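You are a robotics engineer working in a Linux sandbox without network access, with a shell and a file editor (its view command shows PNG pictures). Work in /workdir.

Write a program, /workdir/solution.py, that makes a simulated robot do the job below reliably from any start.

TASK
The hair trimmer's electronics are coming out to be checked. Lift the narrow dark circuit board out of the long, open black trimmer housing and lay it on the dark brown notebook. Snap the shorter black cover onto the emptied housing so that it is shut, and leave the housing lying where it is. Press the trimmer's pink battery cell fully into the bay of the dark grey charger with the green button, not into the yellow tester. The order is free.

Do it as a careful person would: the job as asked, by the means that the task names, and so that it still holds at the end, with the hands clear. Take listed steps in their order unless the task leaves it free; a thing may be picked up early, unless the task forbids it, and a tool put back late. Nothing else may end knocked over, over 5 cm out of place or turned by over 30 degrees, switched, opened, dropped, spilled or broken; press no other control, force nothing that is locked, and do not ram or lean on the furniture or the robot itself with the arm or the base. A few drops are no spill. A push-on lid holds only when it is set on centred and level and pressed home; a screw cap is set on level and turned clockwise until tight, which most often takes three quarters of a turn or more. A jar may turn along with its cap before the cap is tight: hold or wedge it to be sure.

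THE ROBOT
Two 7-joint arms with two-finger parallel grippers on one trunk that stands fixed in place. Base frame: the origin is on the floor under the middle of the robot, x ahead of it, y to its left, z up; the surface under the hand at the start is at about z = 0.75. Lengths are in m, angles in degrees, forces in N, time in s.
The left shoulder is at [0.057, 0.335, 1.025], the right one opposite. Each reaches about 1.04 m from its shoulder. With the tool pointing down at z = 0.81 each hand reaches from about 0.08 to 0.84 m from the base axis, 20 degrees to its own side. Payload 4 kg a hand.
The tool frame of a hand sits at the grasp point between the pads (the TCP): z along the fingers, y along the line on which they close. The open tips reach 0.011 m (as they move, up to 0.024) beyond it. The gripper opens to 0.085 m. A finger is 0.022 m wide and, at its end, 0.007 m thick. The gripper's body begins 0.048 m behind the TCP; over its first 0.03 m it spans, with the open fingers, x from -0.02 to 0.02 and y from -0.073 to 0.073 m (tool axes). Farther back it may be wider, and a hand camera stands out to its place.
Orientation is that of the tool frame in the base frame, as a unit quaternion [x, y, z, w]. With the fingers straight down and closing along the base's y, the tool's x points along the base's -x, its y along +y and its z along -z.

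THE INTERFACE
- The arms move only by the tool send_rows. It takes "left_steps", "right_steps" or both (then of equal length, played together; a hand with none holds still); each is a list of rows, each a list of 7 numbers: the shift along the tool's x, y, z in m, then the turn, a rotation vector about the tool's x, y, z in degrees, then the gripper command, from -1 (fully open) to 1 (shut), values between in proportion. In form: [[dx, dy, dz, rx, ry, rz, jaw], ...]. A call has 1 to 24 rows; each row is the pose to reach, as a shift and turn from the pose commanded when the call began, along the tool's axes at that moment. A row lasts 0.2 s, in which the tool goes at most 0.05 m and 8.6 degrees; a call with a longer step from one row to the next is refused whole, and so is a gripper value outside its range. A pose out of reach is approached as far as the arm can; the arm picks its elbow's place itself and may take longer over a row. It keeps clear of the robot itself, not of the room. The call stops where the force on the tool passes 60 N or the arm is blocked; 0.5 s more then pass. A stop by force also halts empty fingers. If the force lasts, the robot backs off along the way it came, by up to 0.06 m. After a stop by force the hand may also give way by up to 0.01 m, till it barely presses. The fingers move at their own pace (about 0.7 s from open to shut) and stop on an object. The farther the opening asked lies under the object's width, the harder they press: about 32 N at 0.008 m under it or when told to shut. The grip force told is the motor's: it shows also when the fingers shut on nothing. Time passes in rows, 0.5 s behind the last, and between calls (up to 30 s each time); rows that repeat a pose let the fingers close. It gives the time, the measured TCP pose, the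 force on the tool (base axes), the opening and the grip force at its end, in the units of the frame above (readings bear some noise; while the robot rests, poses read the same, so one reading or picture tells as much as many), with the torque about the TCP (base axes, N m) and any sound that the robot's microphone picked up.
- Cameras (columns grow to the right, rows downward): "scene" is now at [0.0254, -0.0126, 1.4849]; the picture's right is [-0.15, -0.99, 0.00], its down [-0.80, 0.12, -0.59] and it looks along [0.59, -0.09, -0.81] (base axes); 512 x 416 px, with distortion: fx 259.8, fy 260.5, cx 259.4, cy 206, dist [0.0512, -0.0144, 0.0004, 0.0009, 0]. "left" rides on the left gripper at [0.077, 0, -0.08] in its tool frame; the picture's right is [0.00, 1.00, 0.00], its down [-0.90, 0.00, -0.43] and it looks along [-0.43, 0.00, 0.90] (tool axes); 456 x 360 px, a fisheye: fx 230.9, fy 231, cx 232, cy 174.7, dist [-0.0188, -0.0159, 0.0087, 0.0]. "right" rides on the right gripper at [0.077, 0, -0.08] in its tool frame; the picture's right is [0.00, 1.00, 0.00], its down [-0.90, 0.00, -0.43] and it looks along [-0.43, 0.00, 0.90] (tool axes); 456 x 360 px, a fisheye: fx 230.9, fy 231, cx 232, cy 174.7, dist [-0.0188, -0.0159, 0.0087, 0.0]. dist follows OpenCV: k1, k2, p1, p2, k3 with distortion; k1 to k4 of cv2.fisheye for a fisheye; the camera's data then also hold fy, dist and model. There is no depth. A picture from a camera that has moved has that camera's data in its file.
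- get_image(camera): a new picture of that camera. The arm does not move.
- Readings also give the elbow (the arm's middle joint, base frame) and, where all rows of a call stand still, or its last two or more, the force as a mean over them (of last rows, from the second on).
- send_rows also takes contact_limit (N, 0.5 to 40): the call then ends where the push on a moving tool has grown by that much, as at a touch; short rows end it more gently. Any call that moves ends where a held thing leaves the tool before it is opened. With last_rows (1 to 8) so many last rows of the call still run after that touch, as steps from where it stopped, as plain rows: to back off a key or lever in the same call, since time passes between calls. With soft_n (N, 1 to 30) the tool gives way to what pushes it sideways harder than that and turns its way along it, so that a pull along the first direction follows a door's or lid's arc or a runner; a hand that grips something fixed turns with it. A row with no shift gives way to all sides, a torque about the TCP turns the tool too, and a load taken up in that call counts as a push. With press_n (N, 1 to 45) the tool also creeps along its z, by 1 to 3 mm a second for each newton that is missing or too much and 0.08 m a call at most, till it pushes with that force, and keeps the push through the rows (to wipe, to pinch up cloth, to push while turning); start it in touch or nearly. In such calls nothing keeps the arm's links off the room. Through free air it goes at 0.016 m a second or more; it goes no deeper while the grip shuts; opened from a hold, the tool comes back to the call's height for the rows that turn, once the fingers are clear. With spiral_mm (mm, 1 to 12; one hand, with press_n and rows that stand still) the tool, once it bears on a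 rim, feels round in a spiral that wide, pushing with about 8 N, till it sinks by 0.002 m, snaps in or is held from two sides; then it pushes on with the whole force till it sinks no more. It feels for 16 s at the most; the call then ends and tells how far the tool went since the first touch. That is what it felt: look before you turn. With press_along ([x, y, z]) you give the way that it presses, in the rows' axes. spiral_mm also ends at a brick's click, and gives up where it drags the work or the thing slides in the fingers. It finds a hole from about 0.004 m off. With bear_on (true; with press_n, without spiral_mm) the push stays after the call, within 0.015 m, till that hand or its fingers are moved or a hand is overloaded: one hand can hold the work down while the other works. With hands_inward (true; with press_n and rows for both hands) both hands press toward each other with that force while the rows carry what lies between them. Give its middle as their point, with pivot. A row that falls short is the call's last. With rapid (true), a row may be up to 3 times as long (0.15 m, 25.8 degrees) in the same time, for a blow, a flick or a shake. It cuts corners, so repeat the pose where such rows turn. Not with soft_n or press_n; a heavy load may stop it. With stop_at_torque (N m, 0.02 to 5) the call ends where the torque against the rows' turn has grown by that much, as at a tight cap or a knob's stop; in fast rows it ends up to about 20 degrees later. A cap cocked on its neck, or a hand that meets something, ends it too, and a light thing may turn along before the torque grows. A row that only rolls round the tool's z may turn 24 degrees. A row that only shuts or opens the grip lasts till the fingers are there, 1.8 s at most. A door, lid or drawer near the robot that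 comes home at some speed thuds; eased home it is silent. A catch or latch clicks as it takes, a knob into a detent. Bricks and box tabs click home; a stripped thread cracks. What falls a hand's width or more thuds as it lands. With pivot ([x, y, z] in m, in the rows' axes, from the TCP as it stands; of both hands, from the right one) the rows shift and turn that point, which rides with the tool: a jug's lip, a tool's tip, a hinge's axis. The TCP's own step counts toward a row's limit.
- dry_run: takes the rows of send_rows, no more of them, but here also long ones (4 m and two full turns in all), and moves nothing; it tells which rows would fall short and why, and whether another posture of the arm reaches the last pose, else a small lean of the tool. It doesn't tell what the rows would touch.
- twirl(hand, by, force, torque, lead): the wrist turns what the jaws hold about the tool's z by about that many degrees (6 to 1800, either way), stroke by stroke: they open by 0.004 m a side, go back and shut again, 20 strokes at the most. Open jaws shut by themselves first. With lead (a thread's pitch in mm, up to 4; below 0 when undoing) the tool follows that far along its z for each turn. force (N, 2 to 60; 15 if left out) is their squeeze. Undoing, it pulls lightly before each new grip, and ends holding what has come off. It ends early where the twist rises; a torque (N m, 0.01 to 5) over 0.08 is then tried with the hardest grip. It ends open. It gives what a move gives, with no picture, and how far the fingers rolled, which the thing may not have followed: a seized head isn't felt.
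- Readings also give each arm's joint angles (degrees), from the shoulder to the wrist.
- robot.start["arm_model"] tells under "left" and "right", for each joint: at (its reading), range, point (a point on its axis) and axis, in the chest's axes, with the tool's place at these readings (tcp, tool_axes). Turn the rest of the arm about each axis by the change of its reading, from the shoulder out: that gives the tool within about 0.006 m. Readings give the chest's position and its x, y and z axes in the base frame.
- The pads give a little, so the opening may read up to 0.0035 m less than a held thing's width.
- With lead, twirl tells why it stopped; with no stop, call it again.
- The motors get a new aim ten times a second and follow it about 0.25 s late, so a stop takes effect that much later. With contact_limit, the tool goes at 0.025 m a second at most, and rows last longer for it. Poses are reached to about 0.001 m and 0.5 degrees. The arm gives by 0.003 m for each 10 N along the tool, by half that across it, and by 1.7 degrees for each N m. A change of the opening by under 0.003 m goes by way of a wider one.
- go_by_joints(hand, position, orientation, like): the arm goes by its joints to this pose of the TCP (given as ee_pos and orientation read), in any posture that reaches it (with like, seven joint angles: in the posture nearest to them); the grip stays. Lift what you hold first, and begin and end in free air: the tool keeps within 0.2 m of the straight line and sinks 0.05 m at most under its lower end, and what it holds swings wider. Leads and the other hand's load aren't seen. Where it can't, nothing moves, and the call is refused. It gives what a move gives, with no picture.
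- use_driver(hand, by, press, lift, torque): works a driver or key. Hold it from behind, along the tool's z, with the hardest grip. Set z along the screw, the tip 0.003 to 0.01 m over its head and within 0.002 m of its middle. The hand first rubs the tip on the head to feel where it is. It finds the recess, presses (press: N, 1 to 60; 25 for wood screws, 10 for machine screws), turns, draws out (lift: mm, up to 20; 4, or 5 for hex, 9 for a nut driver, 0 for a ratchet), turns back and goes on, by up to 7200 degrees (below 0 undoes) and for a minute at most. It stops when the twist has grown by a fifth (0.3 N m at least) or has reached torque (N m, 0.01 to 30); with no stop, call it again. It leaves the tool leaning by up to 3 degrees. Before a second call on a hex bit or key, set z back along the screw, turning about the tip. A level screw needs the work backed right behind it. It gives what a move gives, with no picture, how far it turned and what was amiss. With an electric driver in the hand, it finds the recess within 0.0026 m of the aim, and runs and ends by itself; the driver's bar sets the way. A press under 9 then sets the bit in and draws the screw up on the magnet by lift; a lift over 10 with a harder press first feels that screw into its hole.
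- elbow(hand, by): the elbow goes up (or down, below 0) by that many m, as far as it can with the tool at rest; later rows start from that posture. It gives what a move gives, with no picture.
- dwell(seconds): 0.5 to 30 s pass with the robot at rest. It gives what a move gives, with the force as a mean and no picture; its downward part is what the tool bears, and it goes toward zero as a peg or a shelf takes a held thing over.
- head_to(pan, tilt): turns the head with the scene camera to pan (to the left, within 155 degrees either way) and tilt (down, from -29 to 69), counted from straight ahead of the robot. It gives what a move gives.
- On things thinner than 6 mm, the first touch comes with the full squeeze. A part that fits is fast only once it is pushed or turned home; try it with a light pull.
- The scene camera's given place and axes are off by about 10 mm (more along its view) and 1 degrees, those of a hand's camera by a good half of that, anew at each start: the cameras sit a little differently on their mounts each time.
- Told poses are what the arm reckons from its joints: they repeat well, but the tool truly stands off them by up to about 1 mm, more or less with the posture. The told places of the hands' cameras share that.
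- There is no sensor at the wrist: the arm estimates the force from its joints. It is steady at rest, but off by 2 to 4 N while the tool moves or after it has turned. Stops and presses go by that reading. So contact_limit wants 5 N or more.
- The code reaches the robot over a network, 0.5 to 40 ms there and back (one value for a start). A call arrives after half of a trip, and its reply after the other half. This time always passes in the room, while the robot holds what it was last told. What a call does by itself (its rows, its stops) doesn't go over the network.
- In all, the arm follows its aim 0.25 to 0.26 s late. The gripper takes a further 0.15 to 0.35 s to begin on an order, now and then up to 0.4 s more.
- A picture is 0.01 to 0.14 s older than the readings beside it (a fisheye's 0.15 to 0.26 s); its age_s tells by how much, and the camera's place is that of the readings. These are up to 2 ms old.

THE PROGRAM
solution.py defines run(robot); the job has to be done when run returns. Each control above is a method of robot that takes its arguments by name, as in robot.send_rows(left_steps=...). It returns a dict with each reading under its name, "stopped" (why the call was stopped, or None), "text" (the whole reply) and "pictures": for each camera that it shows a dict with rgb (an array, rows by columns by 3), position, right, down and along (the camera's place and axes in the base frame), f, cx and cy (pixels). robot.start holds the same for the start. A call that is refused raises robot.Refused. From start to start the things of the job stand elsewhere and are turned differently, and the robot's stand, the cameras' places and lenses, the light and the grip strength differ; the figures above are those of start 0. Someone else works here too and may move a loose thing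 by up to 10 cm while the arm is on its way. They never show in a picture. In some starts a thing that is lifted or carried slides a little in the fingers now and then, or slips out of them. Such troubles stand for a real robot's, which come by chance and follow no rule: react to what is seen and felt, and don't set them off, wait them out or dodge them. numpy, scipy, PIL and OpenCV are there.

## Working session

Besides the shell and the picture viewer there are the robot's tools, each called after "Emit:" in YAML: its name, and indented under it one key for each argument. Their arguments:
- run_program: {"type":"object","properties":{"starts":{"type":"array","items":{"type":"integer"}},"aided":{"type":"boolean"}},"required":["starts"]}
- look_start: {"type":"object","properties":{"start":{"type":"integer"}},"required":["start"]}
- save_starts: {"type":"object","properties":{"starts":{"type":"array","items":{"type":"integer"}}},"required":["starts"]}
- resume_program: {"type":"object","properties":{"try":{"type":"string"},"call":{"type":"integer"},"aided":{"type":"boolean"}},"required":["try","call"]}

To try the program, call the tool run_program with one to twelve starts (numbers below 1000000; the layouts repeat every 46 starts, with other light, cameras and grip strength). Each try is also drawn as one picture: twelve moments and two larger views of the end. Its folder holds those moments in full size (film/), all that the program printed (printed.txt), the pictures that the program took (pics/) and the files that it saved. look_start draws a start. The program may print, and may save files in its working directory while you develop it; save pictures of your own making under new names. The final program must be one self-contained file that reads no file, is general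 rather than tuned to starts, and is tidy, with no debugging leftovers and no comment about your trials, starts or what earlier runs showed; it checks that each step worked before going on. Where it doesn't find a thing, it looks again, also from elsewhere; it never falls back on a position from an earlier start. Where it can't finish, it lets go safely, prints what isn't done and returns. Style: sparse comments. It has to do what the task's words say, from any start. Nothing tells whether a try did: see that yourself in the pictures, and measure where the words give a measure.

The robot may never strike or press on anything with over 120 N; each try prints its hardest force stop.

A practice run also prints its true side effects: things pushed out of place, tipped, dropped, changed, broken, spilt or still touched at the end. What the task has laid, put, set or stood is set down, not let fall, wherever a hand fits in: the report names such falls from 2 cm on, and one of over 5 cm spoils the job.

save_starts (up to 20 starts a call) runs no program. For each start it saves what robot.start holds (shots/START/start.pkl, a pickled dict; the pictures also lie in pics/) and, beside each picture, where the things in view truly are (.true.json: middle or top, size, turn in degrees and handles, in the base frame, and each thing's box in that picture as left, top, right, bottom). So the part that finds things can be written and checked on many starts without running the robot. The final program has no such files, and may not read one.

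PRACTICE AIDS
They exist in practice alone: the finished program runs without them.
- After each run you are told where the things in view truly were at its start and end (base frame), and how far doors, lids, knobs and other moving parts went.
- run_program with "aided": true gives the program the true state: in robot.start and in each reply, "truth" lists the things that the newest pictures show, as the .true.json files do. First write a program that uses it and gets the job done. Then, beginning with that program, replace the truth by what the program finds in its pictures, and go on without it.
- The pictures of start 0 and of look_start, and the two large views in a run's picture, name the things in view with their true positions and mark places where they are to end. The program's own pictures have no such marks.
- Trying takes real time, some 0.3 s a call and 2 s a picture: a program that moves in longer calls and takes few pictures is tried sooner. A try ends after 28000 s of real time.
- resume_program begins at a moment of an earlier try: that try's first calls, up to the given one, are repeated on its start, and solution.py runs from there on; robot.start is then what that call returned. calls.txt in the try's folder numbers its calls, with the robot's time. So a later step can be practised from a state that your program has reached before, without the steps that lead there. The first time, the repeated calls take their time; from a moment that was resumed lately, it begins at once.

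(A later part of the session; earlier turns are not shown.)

```bash
cd /workdir && cat mk.sh && wc -l src/*.py && cat src/f_job.py
```

```text
#!/bin/bash
cd /workdir; if [ "$1" = final ]; then cat src/*.py > solution.py; else cat src/*.py dev/wrap.py $1 > solution.py; fi; python -m py_compile solution.py && wc -l solution.py
   93 src/a_geom.py
  170 src/b_vision.py
  110 src/c_fit.py
  140 src/d_things.py
  204 src/e_hand.py
  446 src/f_job.py
 1163 total
# ---------------------------------------------------------------- the job

BOARD_BED = local(24.5, 0, 2)
COVER_SEAT = local(22, 0, 13.3)
BAY = local(0, 16.8, 7)
BAY_FROM_BEHIND = local(0, -16.8, -31)


def holds(tips, width, turns, aside=0.0):
    """Poses of the tool in a thing's frame, with the finger tips at this height (mm)."""
    return [local(0, aside, tips + tip_reach(width) / MM, yaw) @ FINGERS_DOWN for yaw in turns]


def misfit(thing, seat):
    """How far (mm) a thing's corners are off a seat, across and in height."""
    error = ((seat.inverse() @ thing.pose)(thing.corners) - thing.corners) / MM
    return np.abs(error[:, :2]).max(), np.abs(error[:, 2]).max()


class Job:
    def __init__(self, robot):
        self.robot, self.left, self.right = robot, Hand(robot, "left"), Hand(robot, "right")
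        self.housing = Thing("housing", HOUSING_OUTLINE, dark, local(), box=(66, 18, 0, 14), slack=(3, 0.1, 0.1),
                             sight=(0.18, 0.025))
        self.notebook = Thing("notebook", NOTEBOOK_OUTLINE, brown, local(), box=(53, 74, 0, 11), slack=(3, 0.1, 0.1),
                              sight=(0.22, 0.04), grain=3.0)
        self.charger = Thing("charger", CHARGER_OUTLINE, dark, local(z=25), box=(52, 38, -24, 13), slack=(4, 4, 4),
                             sight=(0.18, 0.035))
        self.overturned = Thing("overturned charger", charger_back, plain, local(z=33), box=(52, 38, -38, 0),
                                slack=(4, 15, 2), sight=(0.18, 0.035), carry=19, play=(4, 0.3, 4, 0.1, 2, 0.3))
        self.board = Thing("board", BOARD_OUTLINE, dark, local(z=2), box=(44, 13, 0, 16), slack=(6, 0.1, 3),
                           sight=(0.16, 0.015), grain=1.0, carry=19, play=(4, 1, 2, 0.5, 5, 1))
        self.tipped = Thing("tipped board", BOARD_BACK, plain, local(z=9, roll=45), box=(36, 12, -2, 0),
                            slack=(6, 15, 3), sight=(0.15, 0.06), grain=1.5, carry=25)
        self.cover = Cover("cover", COVER_OUTLINE + COVER_REST, dark, local(z=4.5, pitch=5), box=(45, 16.5, -3, 12),
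                           slack=(6, 0.1, 3), sight=(0.16, 0.04), carry=22, play=(6, 0.5, 2, 0.1, 3, 1),
                           held_outline=COVER_OUTLINE)
        self.cell = Thing("cell", cell_outline, pink, local(z=7), box=(22, 7, -7, 7), slack=(4, 0.1, 0.5),
                          sight=(0.14, 0.095), grain=1.8, carry=42, play=(6, 0.3, 0.7, 0.1, 0.7, 0.2))
        self.lying, self.dock, self.home = self.board, self.charger, None
        self.surveys, self.choices = [], itertools.cycle(range(4))

    # ------------------------------------------------------------ looking

    def sightings(self, hand, thing, view):
        def weight(pose):
            if thing is self.tipped:
                return 0.92 * (25 < pose.tilt < 80 and unit(pose.inverse()(view.camera.p))[2] > 0.35)
            return 1.18 if thing is self.board else 1.0

        found = [(likeness * weight(pose), pose) for likeness, pose in thing.sightings(view) if hand.reaches(pose.p)]
        return sorted(found, key=lambda pair: -pair[0]) or [(0.0, view.tool)]

    def confirm(self, hand, thing, guess, least=0.75):
        """Looks closely at where a thing is thought to be."""
        if guess is None or not hand.reaches(guess.p):
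            return False
        point, roll = guess.p, 125
        for _ in range(3):
            spot = np.array([*point[:2], TABLE + thing.rest.p[2]])
            try:
                view = hand.look(spot, hand.yaw_for(spot, roll), thing.sight[0] + 0.03, 0.04)
            except OutOfReach:
                break
            likeness, pose = self.sightings(hand, thing, view)[0]
            centred = np.linalg.norm((pose.p - point)[:2]) < 0.03
            if likeness > least and centred:
                thing.pose, thing.views = pose, [view]
                return True
            if likeness < 0.55 or pose.gap(guess)[0] > 0.15:
                break
            point, roll = pose.p, roll - 65 * centred
        return False

    def wide_views(self, hand, near):
        spots = [(x, y * hand.side) for x, y in ((0.38, 0.16), (0.55, 0.3), (0.38, -0.06), (0.33, 0.38), (0.54, 0.08))]
        if near is None:
            yield from self.surveys[::-1]
        elif hand.reaches(near.p):
            spots.insert(0, near.p[:2])
        for spot in spots:
            point = np.array([*spot, TABLE])
            try:
                self.surveys.append(hand.look(point, hand.yaw_for(point, 125), 0.37, 0.06))
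            except OutOfReach:
                continue
            yield self.surveys[-1]

    def search(self, hand, thing, near):
        """Looks over the bench from high up, and closely at what may be the thing."""
        sightings, refuted = [], []

        def check(least):
            for likeness, pose in sorted(sightings, key=lambda pair: -pair[0]):
                if likeness > least and len(refuted) < 4 and all(pose.gap(other)[0] > 0.03 for other in refuted):
                    if self.confirm(hand, thing, pose):
                        return True
                    refuted.append(pose)
            return False

        for view in self.wide_views(hand, near):
            sightings += self.sightings(hand, thing, view)
            if check(0.85):
                return True
        sightings = [(likeness, pose) for likeness, pose in sightings if not near or pose.gap(near)[0] < 0.2]
        return check(0.65) or self.confirm(hand, thing, near, 0.58)

    def find(self, hand, *looks):
        """Finds a thing; of several ways it may look, the first is the one it was last seen in."""
        near = looks[0].pose
        for seek in (self.confirm, self.search):
            for thing in sorted(looks, key=lambda look: look is self.tipped):
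                if seek(hand, thing, near):
                    return thing
        raise Trouble(f"the {looks[0].name} is not to be seen")

    def examine(self, hand, thing, yaw):
        """Measures a thing from two opposite sides, ending at this yaw."""
        thing.settle([hand.look(thing.pose.p, yaw + back, *thing.sight) for back in (180, 0)], (12, 8, 5, 3, 2))

    def calibrate(self, hand):
        """Finds how the hand's camera sits, from views all round the housing."""
        housing = self.housing
        self.find(hand, housing)
        fits = []
        for roll, height, before, pitch in ((125, 0.165, 0.03, 0), (55, 0.175, -0.01, 22), (-35, 0.165, 0.03, 0),
                                            (-35, 0.25, -0.04, 22), (-100, 0.17, 0.0, 12), (20, 0.16, 0.04, -5)):
            point = np.array([*housing.pose.p[:2], TABLE])
            view = hand.look(point, hand.yaw_for(point, roll), height, before, pitch)
            near = [pose for _, pose in housing.sightings(view) if abs(wrap(pose.yaw - housing.pose.yaw)) < 10]
            fits.append(max((housing.fit([view], pose) for pose in near[:1] + [housing.pose]), key=lambda f: f.match))
        views = [fit.views[0] for fit in fits]
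        joint = Fit(views, housing.outline, Pose(point, housing.pose.R), [15, 15, 3, 0.1, 0.1, 12], reaches=())
        joint.traces = [fit.traces[0] for fit in fits]
        joint.solve((30, 15, 8, 4, 2, 1, 0.5), calibrate=True)
        joint.refine((4, 2, 2), calibrate=True)
        if np.sort(joint.matches)[1] < 0.55 or np.abs(joint.shifts).max() > 0.0015:
            hand.mount.offset = Pose([0, 0, 0])
            raise Trouble("the housing does not look the same from all sides")
        hand.mount.known = True
        housing.pose, housing.views = joint.pose, views

    # ------------------------------------------------------------ handling

    def prepare(self, hand):
        (self.right if hand is self.left else self.left).park()
        hand.unwind()
        if not hand.mount.known:
            self.calibrate(hand)
        return hand

    def pick(self, hand, thing, hold, widths, opening):
        hand.opening, thing.astray = opening, True
        hand.travel(thing.pose @ hold @ local(z=-32))
        if not thing.still_there(hand.view()):
            raise Trouble(f"the {thing.name} has been moved")
        goal = thing.pose @ hold
        hand.go(goal @ local(z=-18), 0.01, contact_limit=10)
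        if not hand.move(goal, 0.004, contact_limit=8) and hand.pose.gap(goal)[0] > 0.0025:
            hand.withdraw()
            raise Trouble(f"the fingers met something at the {thing.name}")
        hand.set_opening(0.0, touching=True)
        if not widths[0] < hand.width / MM < widths[1]:
            hand.set_opening(opening, touching=True)
            hand.withdraw()
            raise Trouble(f"the fingers missed the {thing.name}")
        hand.load, hand.grip, hand.held_width, hand.source = thing, hand.pose.inverse() @ thing.pose, hand.width, goal
        hand.grip.p[1], thing.astray = hold.inverse().p[1], False
        hand.go(goal.shifted(0.017 * Z), 0.005)

    def bring(self, hand, target, seat, gaps, within):
        """Brings the held thing over its seat on the target; tells the tool's pose with the thing seated."""
        def goal():
            return target.pose @ seat @ hand.grip.inverse()

        stage = 0
        for _ in range(9):
            hand.travel(goal().shifted(gaps[stage] * target.pose.R[:, 2]))
            if not target.still_there(hand.view(), within):
                self.find(hand, target)
                self.examine(hand, target, goal().yaw)
                stage = 0
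                continue
            shift, angle = hand.pose.gap(goal().shifted(gaps[stage] * target.pose.R[:, 2]))
            if stage == len(gaps) - 1 and shift < within and angle < 1000 * within:
                return goal()
            stage = min(stage + 1, len(gaps) - 1)
        raise Trouble(f"the {hand.load.name} cannot be lined up with the {target.name}")

    def easiest(self, hand, options, *places):
        return min(options, key=lambda hold: max(abs(hand.roll(place @ hold)) for place in places))

    def push_home(self, hand, top, force):
        """Presses with the shut fingers on a point of a thing."""
        goal = top @ self.easiest(hand, holds(0, 0.0, (0, 180)), top)
        hand.opening = 0.0
        hand.travel(goal @ local(z=-20))
        hand.set_opening(0.0)
        hand.press(goal, force, start=8, early=8)
        hand.withdraw()

    # ------------------------------------------------------------ the cell

    def find_cell(self, hand):
        self.find(hand, self.cell)
        self.examine(hand, self.cell, self.cell.pose.yaw)

    def plus_end(self):
        """1 or -1: the end of the cell that shows a nub and a ring, where the other is plain."""
        unevenness = {}
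        for view in self.cell.views:
            end = np.sign(self.cell.pose.inverse()(view.camera.p)[0])
            face = view.patch(self.cell.pose @ local(end * 21.4, pitch=90), np.linspace(-1.5, 2.5, 9),
                              np.linspace(-3, 3, 13))[0]
            unevenness[end] = details(face[..., 1] / view.brightness, 1.2, 3).std()
        return max(unevenness, key=unevenness.get)

    def cell_misfit(self):
        return min(misfit(self.cell, self.charger.pose @ BAY @ local(yaw=yaw)) for yaw in (0, 180))

    def clutter(self, hold, opening):
        """How much of the bench under the open fingers is taken up by something dark."""
        goal, out = self.cell.pose @ hold, opening / 2 / MM + np.arange(16)
        ground = Pose([*goal.p[:2], TABLE], about(Z, goal.yaw))
        greys = [view.patch(ground, np.arange(-12, 13), np.r_[out, -out])[0].mean(axis=2) / view.brightness
                 for view in self.cell.views]
        return np.mean(np.max(greys, axis=0) < 0.45)

    def free_cell(self, hand):
        """Takes a hemmed-in cell wherever there is room for the fingers, and lays it on the open bench."""
        cell = self.cell
        options = [(holds(-3.8, 0.044, (-90, 90), aside), (40, 47), 0.053) for aside in (0, 6, -6)]
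        options += [([local(x) @ hold for hold in holds(-3.8, 0.014, (0, 180))], (11, 17), 0.021)
                    for x in (12, -12, 22, -22)]
        options.sort(key=lambda option: self.clutter(option[0][0], option[2]))
        turns, widths, opening = options[next(self.choices)]
        self.pick(hand, cell, self.easiest(hand, turns, cell.pose), widths, opening)
        hand.source = Pose([*(self.charger.pose.p - 0.14 * X)[:2], hand.source.p[2]], hand.source.R)
        hand.put_back()

    def take_cell(self, hand, place):
        cell = self.cell
        if cell.astray and cell.pose.p[2] < TABLE + 0.02 and self.clutter(FINGERS_DOWN, 0.023) > 0.06:
            self.free_cell(hand)
            self.find_cell(hand)
        if self.plus_end() < 0:
            cell.pose = cell.pose @ local(yaw=180)
        hold = self.easiest(hand, holds(-3.8, 0.014, (0, 180)), cell.pose, place)
        self.pick(hand, cell, hold, (11, 17), 0.023)

    def insert_cell(self, hand):
        charger = self.charger
        self.take_cell(hand, charger.pose @ BAY)
        for _ in range(3):
            goal = self.bring(hand, charger, BAY, [0.024, 0.016], 0.0015)
            if hand.press(goal, 17, start=12, early=99) < 4.5:
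                break
            hand.withdraw(20)
        else:
            raise Trouble("the cell does not go into the bay")
        hand.release(0.022)
        charger.settle([hand.view()])

    def charge_face_up(self, hand):
        cell, charger = self.cell, self.charger
        self.find_cell(hand)
        if self.cell_misfit()[0] > 4:
            self.insert_cell(hand)
        self.push_home(hand, charger.pose @ BAY @ local(z=7), 18)
        self.examine(hand, charger, hand.pose.yaw)
        cell.pose, cell.views = charger.pose @ BAY, []
        cell.settle(charger.views)
        across, height = self.cell_misfit()
        if across > 3 or height > 2.8:
            raise Trouble("the cell is not down in the bay")

    def find_charger(self, hand):
        self.dock = self.find(hand, self.dock, self.overturned if self.dock is self.charger else self.charger)
        self.examine(hand, self.dock, hand.yaw_for(self.dock.pose.p, 110))
        if self.dock is self.overturned:
            # Face down it rests on its bay, which raises that side.
            if not 8 < self.dock.pose.tilt < 32:
                raise Trouble("it is not clear how the charger lies")
            self.dock.pose = self.dock.pose @ local(yaw=180 * (self.dock.pose.R[2, 1] > 0))
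            self.home = self.home or self.dock.pose

    def take_charger(self, hand):
        hold = self.easiest(hand, holds(-18, 0.075, (0, 180)), self.overturned.pose)
        self.pick(hand, self.overturned, hold, (71, 79), hand.OPEN)
        hand.source = self.home @ hold

    def lay_cell_beside_charger(self, hand):
        ground = Pose([*self.home.p[:2], TABLE], about(Z, self.home.yaw))
        spot = min((ground @ local(x, -72, 7) for x in (0, -35, 35, -70, 70)),
                   key=lambda pose: max(hand.distance(pose.p), 0.71))
        self.find_cell(hand)
        self.take_cell(hand, spot)
        hand.travel((spot @ hand.grip.inverse()).shifted(0.012 * Z))
        hand.view()
        hand.lay_down(spot @ hand.grip.inverse())
        self.examine(hand, self.cell, hand.pose.yaw)

    def press_charger_onto_cell(self, hand):
        seat = self.cell.pose @ BAY_FROM_BEHIND.inverse()
        self.take_charger(hand)
        for _ in range(2):
            hand.travel((seat @ hand.grip.inverse()).shifted(0.017 * Z))
            hand.view()
        if not hand.grip_seen:
            raise Trouble("the charger has turned in the fingers")
        hand.press(seat @ hand.grip.inverse(), 12, start=13, early=99)
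        hand.release(hand.OPEN)
        self.find_charger(hand)
        self.push_home(hand, self.overturned.pose @ local(y=-8), 22)
        self.find_charger(hand)

    def cell_is_underneath(self, hand):
        bay = self.overturned.pose @ BAY_FROM_BEHIND
        skew = np.clip(wrap(hand.bearing(bay.p) - bay.yaw - 90), -45, 45)
        view = hand.look(bay.p, bay.yaw + 90 + skew, 0.05, 0.17, -35)
        sleeve = view.patch(bay @ local(y=-5, z=-2, roll=90), np.arange(-18, 19), np.arange(-2, 3))[0]
        return pink(sleeve.reshape(-1, 3) / view.brightness) > 0.5 and bay.tilt < self.home.tilt + 4

    def charge_face_down(self, hand):
        """A charger that its cord keeps face down is pressed onto the cell, and then put back."""
        def in_place():
            shift, angle = self.overturned.pose.gap(self.home)
            return shift < 0.035 and angle < 24

        if in_place() and not (self.cell.pose and self.cell_is_underneath(hand)):
            self.lay_cell_beside_charger(hand)
            self.press_charger_onto_cell(hand)
        if not in_place():
            self.take_charger(hand)
            hand.put_back()
            self.find_charger(hand)
        if not (in_place() and self.cell_is_underneath(hand)):
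            raise Trouble("the charger is not back in its place with the cell in the bay")

    def charge_cell(self):
        hand = self.prepare(self.left)
        self.find_charger(hand)
        if self.dock is self.charger:
            self.charge_face_up(hand)
        else:
            self.charge_face_down(hand)

    # ------------------------------------------------------------ the board

    def board_is_on_notebook(self, hand):
        self.find(hand, self.notebook)
        self.lying = self.find(hand, self.lying, self.tipped if self.lying is self.board else self.board)
        ends = (self.notebook.pose.inverse() @ self.lying.pose)(self.board.corners * [0.75, 1, 0]) / MM
        return self.lying is self.board and np.all(np.abs(ends[:, :2]) < self.notebook.box[:2])

    def take_flat_board(self, hand):
        """Takes the board by its two battery plates; tells how it is to be set down."""
        board = self.board
        options = holds(9.2, 0.0482, (-90, 90), 1.0)
        hold = options[0] if abs(hand.roll(board.pose @ options[0])) < 150 else options[1]
        self.examine(hand, board, (board.pose @ hold).yaw)
        self.pick(hand, board, hold, (45, 51), 0.056)
        return local(yaw=hand.yaw_for(self.notebook.pose.p, 125) - hold.yaw)

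    def take_tipped_board(self, hand):
        """Pinches the raised edge; set down leaning the other way, the board then sinks onto its back."""
        board = self.tipped
        self.examine(hand, board, board.pose.yaw)
        twist = max(0, 57 - board.pose.tilt)
        pinch = local(y=3, roll=twist - 90)
        hold = self.easiest(hand, [pinch @ hold for hold in holds(0, 0.0, (0, 180))], board.pose)
        self.pick(hand, board, hold, (-3, 9), 0.02)
        hand.grip = (local(roll=-twist) @ hold).inverse()
        return local(z=10.5, yaw=hand.bearing(self.notebook.pose.p) + 155, roll=122)

    def lay_board(self):
        hand, notebook = self.prepare(self.right), self.notebook
        self.board.pose = self.board.pose or self.housing.pose @ BOARD_BED
        if self.board_is_on_notebook(hand):
            return
        lie = self.take_flat_board(hand) if self.lying is self.board else self.take_tipped_board(hand)
        hand.lay_down(self.bring(hand, notebook, local(z=11, yaw=-notebook.pose.yaw) @ lie, [0.009], 0.012))
        if not self.board_is_on_notebook(hand):
            raise Trouble("the board does not lie flat on the notebook")

    def housing_is_empty(self):
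        return self.lying.pose is not None and self.lying.pose.gap(self.housing.pose @ BOARD_BED)[0] > 0.05

    # ------------------------------------------------------------ the cover

    def cover_sits(self, hand, yaw):
        self.examine(hand, self.cover, yaw)
        across, height = misfit(self.cover, self.housing.pose @ COVER_SEAT)
        return across < 8 and height < 5 if "snap" in hand.heard else across < 3.5 and height < 3.5

    def shut_housing(self):
        hand, cover, housing = self.prepare(self.left), self.cover, self.housing
        if cover.pose is None:
            self.find(hand, housing)
            self.examine(hand, housing, hand.yaw_for(housing.pose.p, 100))
        self.find(hand, cover)
        hold = self.easiest(hand, holds(1.3, 0.0324, (0, 180)), cover.pose, housing.pose)
        if self.cover_sits(hand, (cover.pose @ hold).yaw) and "snap" in hand.heard:
            return
        self.pick(hand, cover, hold, (29.5, 35.5), 0.043)
        hand.heard = ""
        for _ in range(3):
            goal = self.bring(hand, housing, COVER_SEAT, [0.012], 0.0015)
            if hand.press(goal, 24) < 1.5 or "snap" in hand.heard:
                break
            hand.withdraw(12)
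        else:
            raise Trouble("the cover does not go down on the housing")
        hand.release(0.043)
        sits = self.cover_sits(hand, goal.yaw)
        if sits and "snap" not in hand.heard:
            self.push_home(hand, cover.pose @ local(z=12), 26)
            sits = self.cover_sits(hand, goal.yaw)
        if not (sits and "snap" in hand.heard):
            raise Trouble("the cover has not snapped on")

    # ------------------------------------------------------------ trying again

    def attempt(self, step, tries=6):
        for _ in range(tries):
            try:
                self.left.put_back()
                self.right.put_back()
                step()
                return True
            except (Trouble, self.robot.Refused) as trouble:
                print(f"Setback: {trouble}.")
        return False


def run(robot):
    job, undone = Job(robot), []
    if not job.attempt(job.charge_cell):
        undone.append("the cell is not in the charger")
    if not job.attempt(job.lay_board):
        undone.append("the board is not on the notebook")
    if not (job.housing_is_empty() and job.attempt(job.shut_housing)):
        undone.append("the cover is not on the housing")
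    job.attempt(job.left.park, 3)
    job.attempt(job.right.park, 3)
    print(f"Not done: {'; '.join(undone)}." if undone else "All three steps are done.")
```

```bash
cd /workdir && cat src/e_hand.py
```

```text
# ---------------------------------------------------------------- the arms

class Hand:
    OPEN = 0.085
    CLEAR = TABLE + 0.125
    CAMERA = np.array([0.077, 0, -0.08])
    POSTURE = [0, 10, 0, 100, 0, 70, 130]

    def __init__(self, robot, name):
        self.robot, self.name = robot, name
        self.side = 1 if name == "left" else -1
        self.shoulder = np.array([0.057, 0.335 * self.side])
        self.mount, self.opening, self.heard = Mount(), self.OPEN, ""
        self.load = self.grip = self.grip_seen = self.held_width = self.source = None
        self.read(robot.start)
        self.aim = self.pose

    def read(self, reply):
        name = self.name
        self.pose = Pose(reply[name + "_ee_pos"], Rotation.from_quat(reply[name + "_orientation"]).as_matrix())
        self.force, self.width = np.array(reply[name + "_force"]), reply[name + "_grip_width"]
        self.joints, self.stopped = np.array(reply[name + "_joint angles"]), reply.get("stopped")
        self.heard += "".join(row for row in reply["text"].splitlines() if "heard" in row)

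    def bearing(self, point):
        return np.degrees(np.arctan2(point[1] - self.shoulder[1], point[0] - self.shoulder[0]))

    def roll(self, pose):
        """About where the wrist's last joint stands at this pose; it ends at 175 degrees either way."""
        return wrap(160 - self.side * (pose.yaw - self.bearing(pose.p)))

    def yaw_for(self, point, roll):
        return self.bearing(point) + self.side * (160 - roll)

    def distance(self, point):
        return np.linalg.norm(point[:2] - self.shoulder)

    def reaches(self, point):
        return self.distance(point) < 0.76 and point[0] > 0.08

    def send(self, path, touching=False, **options):
        steps = [self.aim.inverse() @ pose for pose in path]
        jaw = float(np.clip(1 - 2 * self.opening / self.OPEN, -1, 1))
        rows = [[*step.p.tolist(), *np.degrees(turn_of(step.R)).tolist(), jaw] for step in steps]
        self.read(self.robot.send_rows(**{self.name + "_steps": rows}, **options))
        self.aim = path[-1]
        shift, angle = self.aim.gap(self.pose)
        if self.stopped or not touching:
            # In free air the readings tell where the arm really aims.
            share = 1.0 if self.stopped or shift > 0.002 or angle > 1 else 0.35
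            error = self.aim.inverse() @ self.pose
            self.aim = self.aim @ Pose(share * error.p, turn(share * turn_of(error.R)))
        if self.load and (self.width < self.held_width - 0.0032 or "left the tool" in (self.stopped or "")):
            thing, self.load = self.load, None
            held, thing.astray = self.pose @ self.grip, True
            thing.pose = Pose([*held.p[:2], TABLE], about(Z, held.yaw)) @ thing.rest
            raise Trouble(f"the {thing.name} slipped out of the fingers")

    def move(self, goal, step=0.035, touching=False, **options):
        """Goes in a straight line, turning the way round that the wrist allows."""
        start = self.aim
        swing = wrap(self.bearing(goal.p) - self.bearing(start.p))
        spin = wrap(goal.yaw - start.yaw)
        if abs(spin) > 25:
            wanted = swing - self.side * (self.roll(goal) - self.joints[6])
            spin += 360 * round((wanted - spin) / 360)
        lean = turn_of((about(Z, spin) @ start.R).T @ goal.R)
        count = int(max(start.gap(goal)[0] / step, (abs(spin) + np.degrees(np.linalg.norm(lean))) / 7)) + 1
        path = [Pose(start.p + t * (goal.p - start.p), about(Z, t * spin) @ start.R @ turn(t * lean))
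                for t in np.arange(1, count + 1) / count] + [goal]
        for first in range(0, count, 20):
            last = first + 20 >= count
            self.send(path[first:] if last else path[first:first + 20], touching or not last, **options)
            if self.stopped:
                return False
        return True

    def go(self, goal, step=0.035, **options):
        for _ in range(3):
            if not self.move(goal, step, **options) and "force" in self.stopped:
                self.move(self.pose @ local(z=-12))
                raise Blocked(f"the {self.name} hand met something")
            shift, angle = self.pose.gap(goal)
            if shift < 0.002 and angle < 1.2:
                return
        raise OutOfReach(f"the {self.name} hand does not get there")

    def travel(self, goal):
        """Up, across and down; what is held stays low."""
        here, level, step = self.aim, self.CLEAR, 0.035
        if self.load:
            hanging = -(Pose([0, 0, 0], goal.R) @ self.grip)(self.load.corners)[:, 2].min()
            level, step = TABLE + self.load.carry * MM + hanging, 0.02
        distance = np.linalg.norm((goal.p - here.p)[:2])
        if distance > 0.1 and self.distance(goal.p) < 0.64:
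            level = max(level, here.p[2], goal.p[2])
        if distance > 0.015 or here.gap(goal)[1] > 10:
            if here.p[2] < level - 0.002:
                self.move(Pose([*here.p[:2], level], here.R), step)
            if goal.p[2] < level - 0.002:
                self.go(Pose([*goal.p[:2], level], goal.R), step)
        if self.load or goal.p[2] > min(self.CLEAR, self.aim.p[2]) - 0.005:
            self.go(goal, step)
        else:
            self.go(goal, step, contact_limit=10)

    def set_opening(self, opening, touching=False):
        self.opening = opening
        self.send([self.aim] * 3, touching)

    def press(self, goal, force, start=5, early=3):
        """Pushes along the fingers in short steps; tells how far (mm) the tool stays short of the goal."""
        free = self.force
        self.move(goal @ local(z=-start), 0.004, touching=True)
        for depth in np.arange(1.5 - start, 0.55 * force + 12, 1.5):
            self.move(goal @ local(z=depth), touching=True)
            push, short = (free - self.force) @ goal.R[:, 2], -goal.inverse()(self.pose.p)[2] / MM
            if push > (8 if short > early else 18 if "snap" in self.heard else force) or short < -8:
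                break
        self.move(self.aim @ local(z=min(0, 1 - depth - short)), 0.004, touching=True)
        return short

    def withdraw(self, by=30):
        self.go(self.pose @ local(z=-by), 0.01)

    def release(self, opening):
        thing, self.load = self.load, None
        thing.pose, thing.views = self.pose @ self.grip, []
        self.set_opening(opening, touching=True)
        self.withdraw()

    def lay_down(self, goal):
        """Lowers what is held until it touches, and lets go."""
        for limit in (6, 8):
            if not self.move(goal.shifted(-0.025 * Z), 0.003, contact_limit=limit):
                if self.pose.p[2] - goal.p[2] < 0.006:
                    break
        self.release(self.held_width + 0.012)

    def put_back(self):
        """Lays what is held where it was taken from or, failing that, right below."""
        if not self.load:
            return
        place = self.source
        try:
            self.travel(place.shifted(0.017 * Z))
        except OutOfReach:
            place = Pose([*self.aim.p[:2], place.p[2]], self.aim.R)
        self.lay_down(place)

    def look(self, point, yaw, height, before=0.0, pitch=0.0):
        """A view with the camera at a height above a point, and so far before it; far out, the tool leans."""
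        yaw = self.yaw_for(point, np.clip(self.roll(Pose(point, about(Z, yaw))), -150, 150))
        R = about(Z, yaw) @ FINGERS_DOWN.R @ about(Y, pitch)
        offset = height * Z - before * about(Z, yaw)[:, 0] - R @ self.CAMERA
        lean = turn(about(Z, self.bearing(point))[:, 1] * min(0, 0.68 - self.distance(point + offset)) / 0.4)
        if not self.load and self.pose.p[2] > TABLE + 0.06:
            self.opening = self.OPEN
        with contextlib.suppress(Blocked):
            self.travel(Pose(point, lean) @ Pose(offset, R))
        if not self.load and self.width < self.OPEN - 0.003:
            self.set_opening(self.OPEN)
        return self.view()

    def view(self):
        self.send([self.aim], touching=True)
        view = View(self.robot.get_image(camera=self.name)["pictures"][self.name], self.mount, self.pose, self.width)
        if self.load:
            if self.load.play:
                self.measure_grip(view)
            view.hide((self.pose @ self.grip)(self.load.corners))
        return view

    def measure_grip(self, view):
        """Follows a thing that has slid or turned between the pads."""
        def fit(slide, reaches):
            guess = self.pose @ local(x=slide) @ self.grip
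            return Fit([view], self.load.held_outline, guess, self.load.play, self.pose.R, reaches)

        best = fit(0, (3, 2, 2))
        if best.match < 0.8:
            others = [fit(slide, (6, 4, 3, 2)) for slide in range(-20, 21, 4)]
            best = max([best, *others], key=lambda other: other.match + 0.05 * (other is best))
        self.grip_seen = best.match > 0.5
        if self.grip_seen:
            self.grip = self.pose.inverse() @ best.pose

    def park(self):
        point = np.array([0.36, 0.38 * self.side, TABLE + 0.3])
        self.travel(Pose(point, about(Z, self.yaw_for(point, 125)) @ FINGERS_DOWN.R))

    def unwind(self):
        """Leaves a mirrored posture, in which a joint would run out on the way across the bench."""
        if np.abs(self.joints - self.POSTURE)[:6].max() < 110:
            return
        self.park()
        try:
            self.read(self.robot.go_by_joints(hand=self.name, position=self.pose.p.tolist(), like=self.POSTURE,
                                              orientation=Rotation.from_matrix(self.pose.R).as_quat().tolist()))
        except self.robot.Refused:
            return
        self.aim = self.pose
```

```bash
cd /workdir && cat dev/lg.sh dev/sidelook.py dev/cellonly.py dev/wrap.py; tail -n 0 /dev/null; grep -n "797\|Setback\|underneath" runs/047_start1017/log.txt | cut -c1-220 | head -40; cat runs/047_start1017/printed.txt | tail -20
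```

```text
#!/bin/bash
# usage: lg.sh RUN START [from] [width]
sed -E "s/; the commanded pose[^[]*//; s/stopped=stopped in row [0-9]+ \((left|right) hand\): the force on the tool changed by as much as was asked/TOUCH/; s/(left|right) hand out of reach, approached as far as the arm can: //; s/\(1 is at the shoulder\)//" /workdir/runs/$1_start$2/log.txt | grep -v "park " | cut -c1-${4:-220} | tail -n +${3:-4}

_r0 = _run
def _run(robot):
    g = robot.get_image
    def gi(**k):
        r = g(**k); STATE['truth'] = r.get('truth'); return r
    robot.get_image = gi
    _r0(robot)
_cu = Job.cell_is_underneath
def _cu2(self, hand):
    r = _cu(self, hand)
    print(f"   underneath {r} v{len(LOG)-1}", [(x['name'], x.get('centre', x.get('top')), x.get('yaw')) for x in STATE['truth'] or [] if x['name'] in ('battery cell', 'cell charger bay')])
    return r
Job.cell_is_underneath = _cu2
_att = Job.attempt
Job.attempt = lambda self, step, tries=3: _att(self, step, tries)

DROP_WHAT = ('cell',)
Job.lay_board = Job.shut_housing = lambda self: None


# ---- dev logging
import pickle, time as _time
LOG = []
def _ps(P): return f"({P.p[0]*1000:.1f} {P.p[1]*1000:.1f} {P.p[2]*1000:.1f}) y{P.yaw:.1f} t{P.tilt:.1f}"
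def _rel(P): return f"({P.p[0]*1000:.1f} {P.p[1]*1000:.1f} {P.p[2]*1000:.1f}) r{np.degrees(turn_of(P.R)).round(1).tolist()}"
STATE = dict(calls=0, t=0)
def _hook(cls, name, after):
    f = getattr(cls, name)
    def g(self, *a, **k):
        try: r = f(self, *a, **k)
        except Trouble as e:
            if name != 'view': print(f"[{STATE['calls']} v{len(LOG)-1}] {name} FAILED {e}")
            raise
        m = after(self, r, *a, **k)
        if m: print(f"[{STATE['calls']} v{len(LOG)-1}] {m}")
        return r
    setattr(cls, name, g)
def _read(self, r, reply):
    STATE['calls'] += 1; STATE['t'] = reply.get('time')
    j = STATE.get('j'+self.name, np.array([self.joints] * 2)); STATE['j'+self.name] = np.array([np.minimum(j[0], self.joints), np.maximum(j[1], self.joints)])
    odd = [l for l in reply['text'].splitlines() if 'heard' in l or 'reach' in l or 'itself' in l]
    if reply.get('stopped') or odd: return f"   {self.name} stopped={reply.get('stopped')} {[o[:150] for o in odd]} at {_ps(self.pose)} j {self.joints.round().tolist()}"
_hook(Hand, 'read', _read)
def _view(self, v):
    STATE['calls'] += 1
    LOG.append(dict(hand=self.name, tool=(v.tool.p, v.tool.R), width=v.opening, off=(self.mount.offset.p, self.mount.offset.R), known=self.mount.known, load=self.load.name if self.load else None))
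    if self.load: return f"   grip {self.load.name} {_rel(Pose(self.grip.p, FINGERS_DOWN.R @ self.grip.R))} m{STATE.get('gm', 0):.2f} w{self.width}"
_hook(Hand, 'view', _view)
_hook(Job, 'confirm', lambda s, r, h, t, g, *a: g and f"confirm {t.name} {r} from {_ps(g)} -> {_ps(t.pose) if r else ''} {STATE.get('like')}")
def _sight(s, r, v): STATE['like'] = [round(float(l), 2) for l, p in r[:3]]
_hook(Thing, 'sightings', _sight)
def _fit(s, r, *a, **k): STATE['fit'] = r; STATE['fits'] = STATE.get('fits', [])[-12:] + [r]
_hook(Thing, 'fit', _fit)
def _settled(s, r, *a):
    f = [f for f in STATE['fits'] if f.pose is s.pose][-1]
    return f"   settle {s.name} {_ps(s.pose)} m{f.matches.round(2).tolist()} sh{np.abs(f.shifts).max()*1000:.2f}"
_hook(Thing, 'settle', _settled)
_hook(Thing, 'still_there', lambda s, r, *a: None if r else f"still_there {s.name} NO {_ps(STATE['fit'].pose)} m{STATE['fit'].match:.2f}")
_hook(Fit, 'refine', lambda s, r, *a, **k: STATE.update(cal=s) if k.get('calibrate') else None)
_hook(Job, 'calibrate', lambda s, r, h: f"calibrate {h.name} {_rel(h.mount.offset)} housing {_ps(s.housing.pose)} m{STATE['cal'].matches.round(2).tolist()} sh{np.abs(STATE['cal'].shifts).max()*1000:.2f} sw{STATE['cal'].swell:.2f}")
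_hook(Job, 'pick', lambda s, r, h, t, *a: f"pick {t.name} w{h.width} j {h.joints.round().tolist()}")
_hook(Hand, 'press', lambda s, r, *a, **k: f"press short {r:.1f} heard '{s.heard}' {STATE.pop('trace', '')}")
_hook(Hand, 'unwind', lambda s, r: f"unwind {s.name} {s.joints.tolist()}")
_hook(Hand, 'park', lambda s, r: f"   park {s.name} range {STATE.get('j'+s.name).round().tolist()}")
_hook(Hand, 'lay_down', lambda s, r, g: f"lay_down goal {_ps(g)}")
def _send(s, r, path, touching=False, **k):
    if touching and len(path) == 2: STATE['trace'] = STATE.get('trace', '') + f" {s.pose.p[2]*1000:.1f}:{s.force[2]:.0f}"
_hook(Hand, 'send', _send)
_mg = Hand.measure_grip
def _mg2(self, view):
    _mg(self, view); STATE['gm'] = Fit([view], self.load.held_outline, self.pose @ self.grip, [1e-3] * 6, None, (2,)).match
Hand.measure_grip = _mg2
_mf = misfit
def misfit(thing, seat):
    r = _mf(thing, seat)
    if r[0] < 15: print(f"   misfit {thing.name} {r[0]:.1f} {r[1]:.1f} {_rel(seat.inverse() @ thing.pose)}")
    return r
import builtins
_OUT = open('log.txt', 'w')
def print(*a):
    _OUT.write(' '.join(map(str, a)) + '\n'); _OUT.flush()
    if not str(a[0]).startswith(('[', '   ')): builtins.print(*a)
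_run = run
def run(robot):
    try: _run(robot)
    finally: pickle.dump(LOG, open('log.pkl', 'wb'))
20:[153 v25] press short -5.9 heard ''  802.6:-3 801.6:-4 800.3:-3 798.1:-3 797.6:-1 795.6:-2 794.9:-1 794.1:-1 790.3:-5 789.2:-4 788.6:-4 787.2:-2 786.8:-0 786.3:2 786.0:3 785.9:3 785.6:6 785.5:7 785.3:9
36:[241 v35]    left stopped=None ['left hand out of reach, approached as far as the arm can: row 1 (row 1: joint 4 at its end (1 is at the shoulder); short by 0.004 m and 1.0 degrees)'] at (797.2 373.1 875.0) y100.8 t35
37:Setback: the left hand does not get there.
45:[260 v38]    left stopped=None ['left hand out of reach, approached as far as the arm can: row 1 (row 1: joint 4 at its end (1 is at the shoulder); short by 0.004 m and 1.0 degrees)'] at (797.4 373.6 874.6) y100.6 t36
46:Setback: the left hand does not get there.
51:[276 v41]    left stopped=None ['left hand out of reach, approached as far as the arm can: row 1 (row 1: joint 4 at its end (1 is at the shoulder); short by 0.005 m and 1.0 degrees)'] at (797.0 373.5 875.0) y100.5 t35
52:Setback: the left hand does not get there.
59:Setback: the left hand does not get there.
65:[312 v47]    left stopped=None ['left hand out of reach, approached as far as the arm can: row 1 (row 1: joint 4 at its end (1 is at the shoulder); short by 0.005 m and 1.0 degrees)'] at (797.2 373.0 874.6) y100.4 t36
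66:Setback: the left hand does not get there.
71:[327 v50]    left stopped=None ['left hand out of reach, approached as far as the arm can: row 1 (row 1: joint 4 at its end (1 is at the shoulder); short by 0.004 m and 1.0 degrees)'] at (797.1 373.3 874.7) y100.6 t36
72:Setback: the left hand does not get there.
73:[329 v50]    left stopped=None ['left hand out of reach, approached as far as the arm can: row 1 (row 1: joint 4 at its end (1 is at the shoulder); short by 0.03 m and 0.0 degrees)'] at (797.1 373.3 874.8) y100.6 t36.
85:Setback: the board slipped out of the fingers.
93:Setback: the board has been moved.
Setback: the left hand does not get there.
Setback: the left hand does not get there.
Setback: the left hand does not get there.
Setback: the left hand does not get there.
Setback: the left hand does not get there.
Setback: the left hand does not get there.
Setback: the board slipped out of the fingers.
Setback: the board has been moved.
Not done: the cell is not in the charger.
```

```bash
cd /workdir && cat src/a_geom.py src/d_things.py
```

```text
"""Board onto the notebook, cover onto the housing, cell into the charger."""
import contextlib
import itertools

import cv2
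import numpy as np
from scipy.spatial.transform import Rotation

MM = 0.001
TABLE = 0.75
X, Y, Z = np.eye(3)


class Trouble(Exception):
    """A step did not work out; it may be tried again."""


class OutOfReach(Trouble):
    """The arm does not get to a pose."""


class Blocked(OutOfReach):
    """The hand has met something on its way."""


# ---------------------------------------------------------------- geometry

def turn(vector):
    return Rotation.from_rotvec(vector).as_matrix()


def about(axis, degrees):
    return turn(np.radians(degrees) * axis)


def turn_of(matrix):
    return Rotation.from_matrix(matrix).as_rotvec()


def unit(v):
    return v / (np.linalg.norm(v, axis=-1, keepdims=True) + 1e-12)


def wrap(degrees):
    return (degrees + 180) % 360 - 180


class Pose:
    def __init__(self, p, R=np.eye(3)):
        self.p, self.R = np.array(p, float), np.array(R, float)

    def __matmul__(self, other):
        return Pose(self(other.p), self.R @ other.R)

    def __call__(self, points):
        return np.asarray(points) @ self.R.T + self.p

    def inverse(self):
        return Pose(-self.p @ self.R, self.R.T)

    def shifted(self, by):
        return Pose(self.p + by, self.R)

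    def gap(self, other):
        """Distance (m) and angle (degrees) to another pose."""
        return np.linalg.norm(self.p - other.p), np.degrees(np.linalg.norm(turn_of(self.R.T @ other.R)))

    @property
    def yaw(self):
        R = self.R
        if R[2, 2] < 0:
            R = R * [-1, 1, -1]
        return np.degrees(np.arctan2(R[1, 0] - R[0, 1], R[0, 0] + R[1, 1]))

    @property
    def tilt(self):
        return np.degrees(np.arccos(min(1, abs(self.R[2, 2]))))


def local(x=0, y=0, z=0, yaw=0, pitch=0, roll=0):
    """A pose given in mm and degrees."""
    return Pose(np.array([x, y, z]) * MM, about(Z, yaw) @ about(Y, pitch) @ about(X, roll))


FINGERS_DOWN = Pose([0, 0, 0], np.diag([-1, 1, -1]))


def tip_reach(width):
    """How far the finger tips stand beyond the TCP at this opening."""
    sine = 0.643 - (0.085 - width) / 0.114
    return 0.011 + 0.057 * (np.sqrt(1 - sine ** 2) - 0.766)


class Thing:
    """What a thing looks like and where it was last seen.

    rest: its pose on the table; box: half length, half width, bottom and top (mm); slack: how much higher (mm),
    more rolled and more pitched (degrees) it may lie; sight: how far above and before it the camera goes (m);
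    grain: mm a pixel in the search; carry: how high (mm) above the table it is carried; play: how far it may shift
    and turn in the fingers, in the tool's axes.
    """

    def __init__(self, name, outline, colour, rest, box, slack, sight, grain=2.0, carry=0, play=None,
                 held_outline=None):
        self.name, self.outline, self.held_outline = name, outline, held_outline or outline
        self.rest, self.box, self.slack, self.sight = rest, box, slack, sight
        self.colour, self.grain, self.carry, self.play = colour, grain, carry, play
        self.corners = np.array([(a * box[0], b * box[1], z) for a in (1, -1) for b in (1, -1) for z in box[2:]]) * MM
        self.pose, self.views, self.astray = None, [], False

    def fit(self, views, guess, reaches=(8, 5, 3, 2), slack=None):
        slack = slack or self.slack
        if not views[0].mount.known:
            slack, reaches = (15, *slack[1:]), reaches and (11, *reaches)
        return Fit(views, self.outline, guess, [15, 15, *slack, 12], about(Z, guess.yaw), reaches)

    def raised_fits(self, views, guess, eye, heights, reaches=(8, 5, 3, 2)):
        """One view leaves open whether a thing lies on another: tries poses higher up on the line of sight."""
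        ray = eye - guess.p
        return [self.fit(views, guess.shifted(ray * height * MM / ray[2]), reaches, (6, 12, 12)) for height in heights]

    def settle(self, views, reaches=(8, 5, 3, 2)):
        """Takes the pose that agrees with all these views."""
        fit = self.fit(views, self.pose, reaches)
        if self.carry and fit.matches.min() < (0.9 if self.astray else 0.7) and len(self.views) == 1 < len(views):
            raised = self.raised_fits(views, self.pose, self.views[0].camera.p, range(-12, 37, 6), reaches)
            fit = max([fit, *raised], key=lambda other: other.match + 0.08 * (other is fit))
        if fit.matches.min() < 0.45:
            raise Trouble(f"the {self.name} does not look the same from all sides")
        self.pose, self.views = fit.pose, views

    def still_there(self, view, within=0.002):
        """Whether the thing is about where it was; a small shift that shows plainly is followed."""
        fit = self.fit([view], self.pose, slack=(0.5, 0.15, 0.15))
        shift, angle = fit.pose.gap(self.pose)
        moved = max(shift, angle * MM)
        if fit.match < 0.5 or moved > (max(within, 0.006) if fit.match > 0.8 else within):
            return False
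        if moved < min(within, 0.002):
            self.settle(self.views[-5:] + [view], (3, 2))
        else:
            self.pose, self.views = fit.pose, [view]
        return True

    def candidates(self, view, edges=None, count=4):
        """Poses at which the slopes of a view from above agree best with the outline."""
        edges = edges or self.outline
        edges = edges(Z) if callable(edges) else [edge for edge in edges if edge.shown != "lower"]
        height = TABLE + self.rest.p[2] + 0.75 * np.mean([edge.points[:, 2].mean() for edge in edges])
        eye, axis = view.camera.p, unit(view.camera.R[:, 2] - Z)
        plane, steps = Pose(eye + axis * (height - eye[2]) / axis[2]), np.arange(-170, 171) * self.grain
        rgb, clear = view.patch(plane, steps, steps)
        clear, layers, slopes = cv2.erode(clear.astype(np.float32), np.ones((3, 3))), layers_of(rgb), {}
        for name in {edge.layer for edge in edges}:
            slope = np.array(np.gradient(cv2.GaussianBlur(layers[name], (0, 0), 1.5))[::-1])
            slopes[name] = slope * clear / (np.hypot(*slope) + 4)
        half = int(np.linalg.norm(self.corners, axis=1).max() / MM / self.grain) + 3
        yaws, scores = range(0, 360, 9), []
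        for yaw in yaws:
            kernels = {name: np.zeros((2, 2 * half + 1, 2 * half + 1), np.float32) for name in slopes}
            R = about(Z, yaw) @ self.rest.R
            for edge in edges:
                column, row, _ = np.round(edge.points @ R.T / MM / self.grain).astype(int).T + half
                for kernel, inward in zip(kernels[edge.layer], -R @ edge.outward.T):
                    np.add.at(kernel, (row, column), inward / np.sqrt(len(row)))
            scores.append(sum(cv2.filter2D(slope, -1, kernel, borderType=cv2.BORDER_CONSTANT)
                              for name in slopes for slope, kernel in zip(slopes[name], kernels[name])))
        best, which, poses = np.max(scores, axis=0), np.argmax(scores, axis=0), []
        for _ in range(count):
            row, column = np.unravel_index(best.argmax(), best.shape)
            cv2.circle(best, (int(column), int(row)), half // 2, -1, -1)
            spot = Pose([*plane(np.array([steps[column], steps[row], 0]) * MM)[:2], TABLE])
            poses += [spot @ local(yaw=yaws[which[row, column]] + flip) @ self.rest for flip in (0, 180)]
        return poses

    def likeness(self, fit):
        """The fit's match, lowered where the colours are wrong or the thing is not in plain sight on the bench."""
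        view, grid = fit.views[0], np.linspace(-1, 1, 11)
        middle, (length, width) = fit.pose @ local(z=np.mean(self.box[2:])), self.box[:2]
        seen = view.patch(middle, grid * length, grid * width)[1]
        inside = view.patch(middle, 0.7 * grid * length, 0.6 * grid * width)[0].reshape(-1, 3) / view.brightness
        around, in_sight = view.patch(middle, grid * (length + 70), grid * (width + 70))
        lowest = -0.012 if view.mount.known else -0.035
        if seen.mean() < 0.7 or not lowest < fit.pose.p[2] - TABLE - self.rest.p[2] < 0.045:
            return 0.0
        bare = np.percentile(np.append(around[in_sight].mean(axis=1), 0), 75) / view.brightness
        return fit.match * np.clip(self.colour(inside), 0, 1) * np.clip(bare / 0.7, 0, 1)

    def sightings(self, view):
        """Likeness and pose of what may be this thing in a view, the best first."""
        found = []
        for guess in filter(None, self.candidates(view) + [self.pose]):
            fit = self.fit([view], guess)
            found.append((self.likeness(fit), fit.pose))
            for fit in self.raised_fits([view], guess, view.camera.p, (4, 14, 24) if self.astray else ()):
                found.append((0.95 * self.likeness(fit), Pose(fit.pose.p, about(Z, fit.pose.yaw) @ self.rest.R)))
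        return sorted(found, key=lambda pair: -pair[0])


class Cover(Thing):
    """Black on the black housing, the cover is told by its button and its lettering."""

    def candidates(self, view):
        return super().candidates(view, COVER_OUTLINE + COVER_MARKS) + super().candidates(view, count=2)

    def likeness(self, fit):
        view, xs, ys = fit.views[0], np.arange(-38, 24), np.arange(-7, 9)
        x, y = np.meshgrid(xs, ys)
        marks = (np.hypot(x + 28.65, y - 1.43) < 4.83) | ((abs(x + 10) < 14) & (abs(y - 0.5) < 2.5))
        seen = view.patch(fit.pose @ local(z=12), xs, ys)[0].mean(axis=2) / view.brightness
        a, b = details(marks, 1, 6).ravel(), details(seen, 1, 6).ravel()
        return super().likeness(fit) * max(0, unit(a - a.mean()) @ unit(b - b.mean())) / 0.75


def dark(colours):
    return (0.9 - np.percentile(colours.mean(axis=1), 20)) / 0.3


def plain(colours):
    grey = colours.mean(axis=1)
    return min((0.5 - np.median(grey)) / 0.15, (0.07 - grey.std()) / 0.03)


def brown(colours):
    red, green, _ = np.median(colours, axis=0)
    return min(dark(colours), (red / (green + 0.01) - 0.9) / 0.2)


def pink(colours):
    red, green, blue = np.median(colours, axis=0)
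    return min((red / (green + 0.01) - 1) / 0.3, (blue - green) / (abs(red - green) + 0.01) / 0.42)
```

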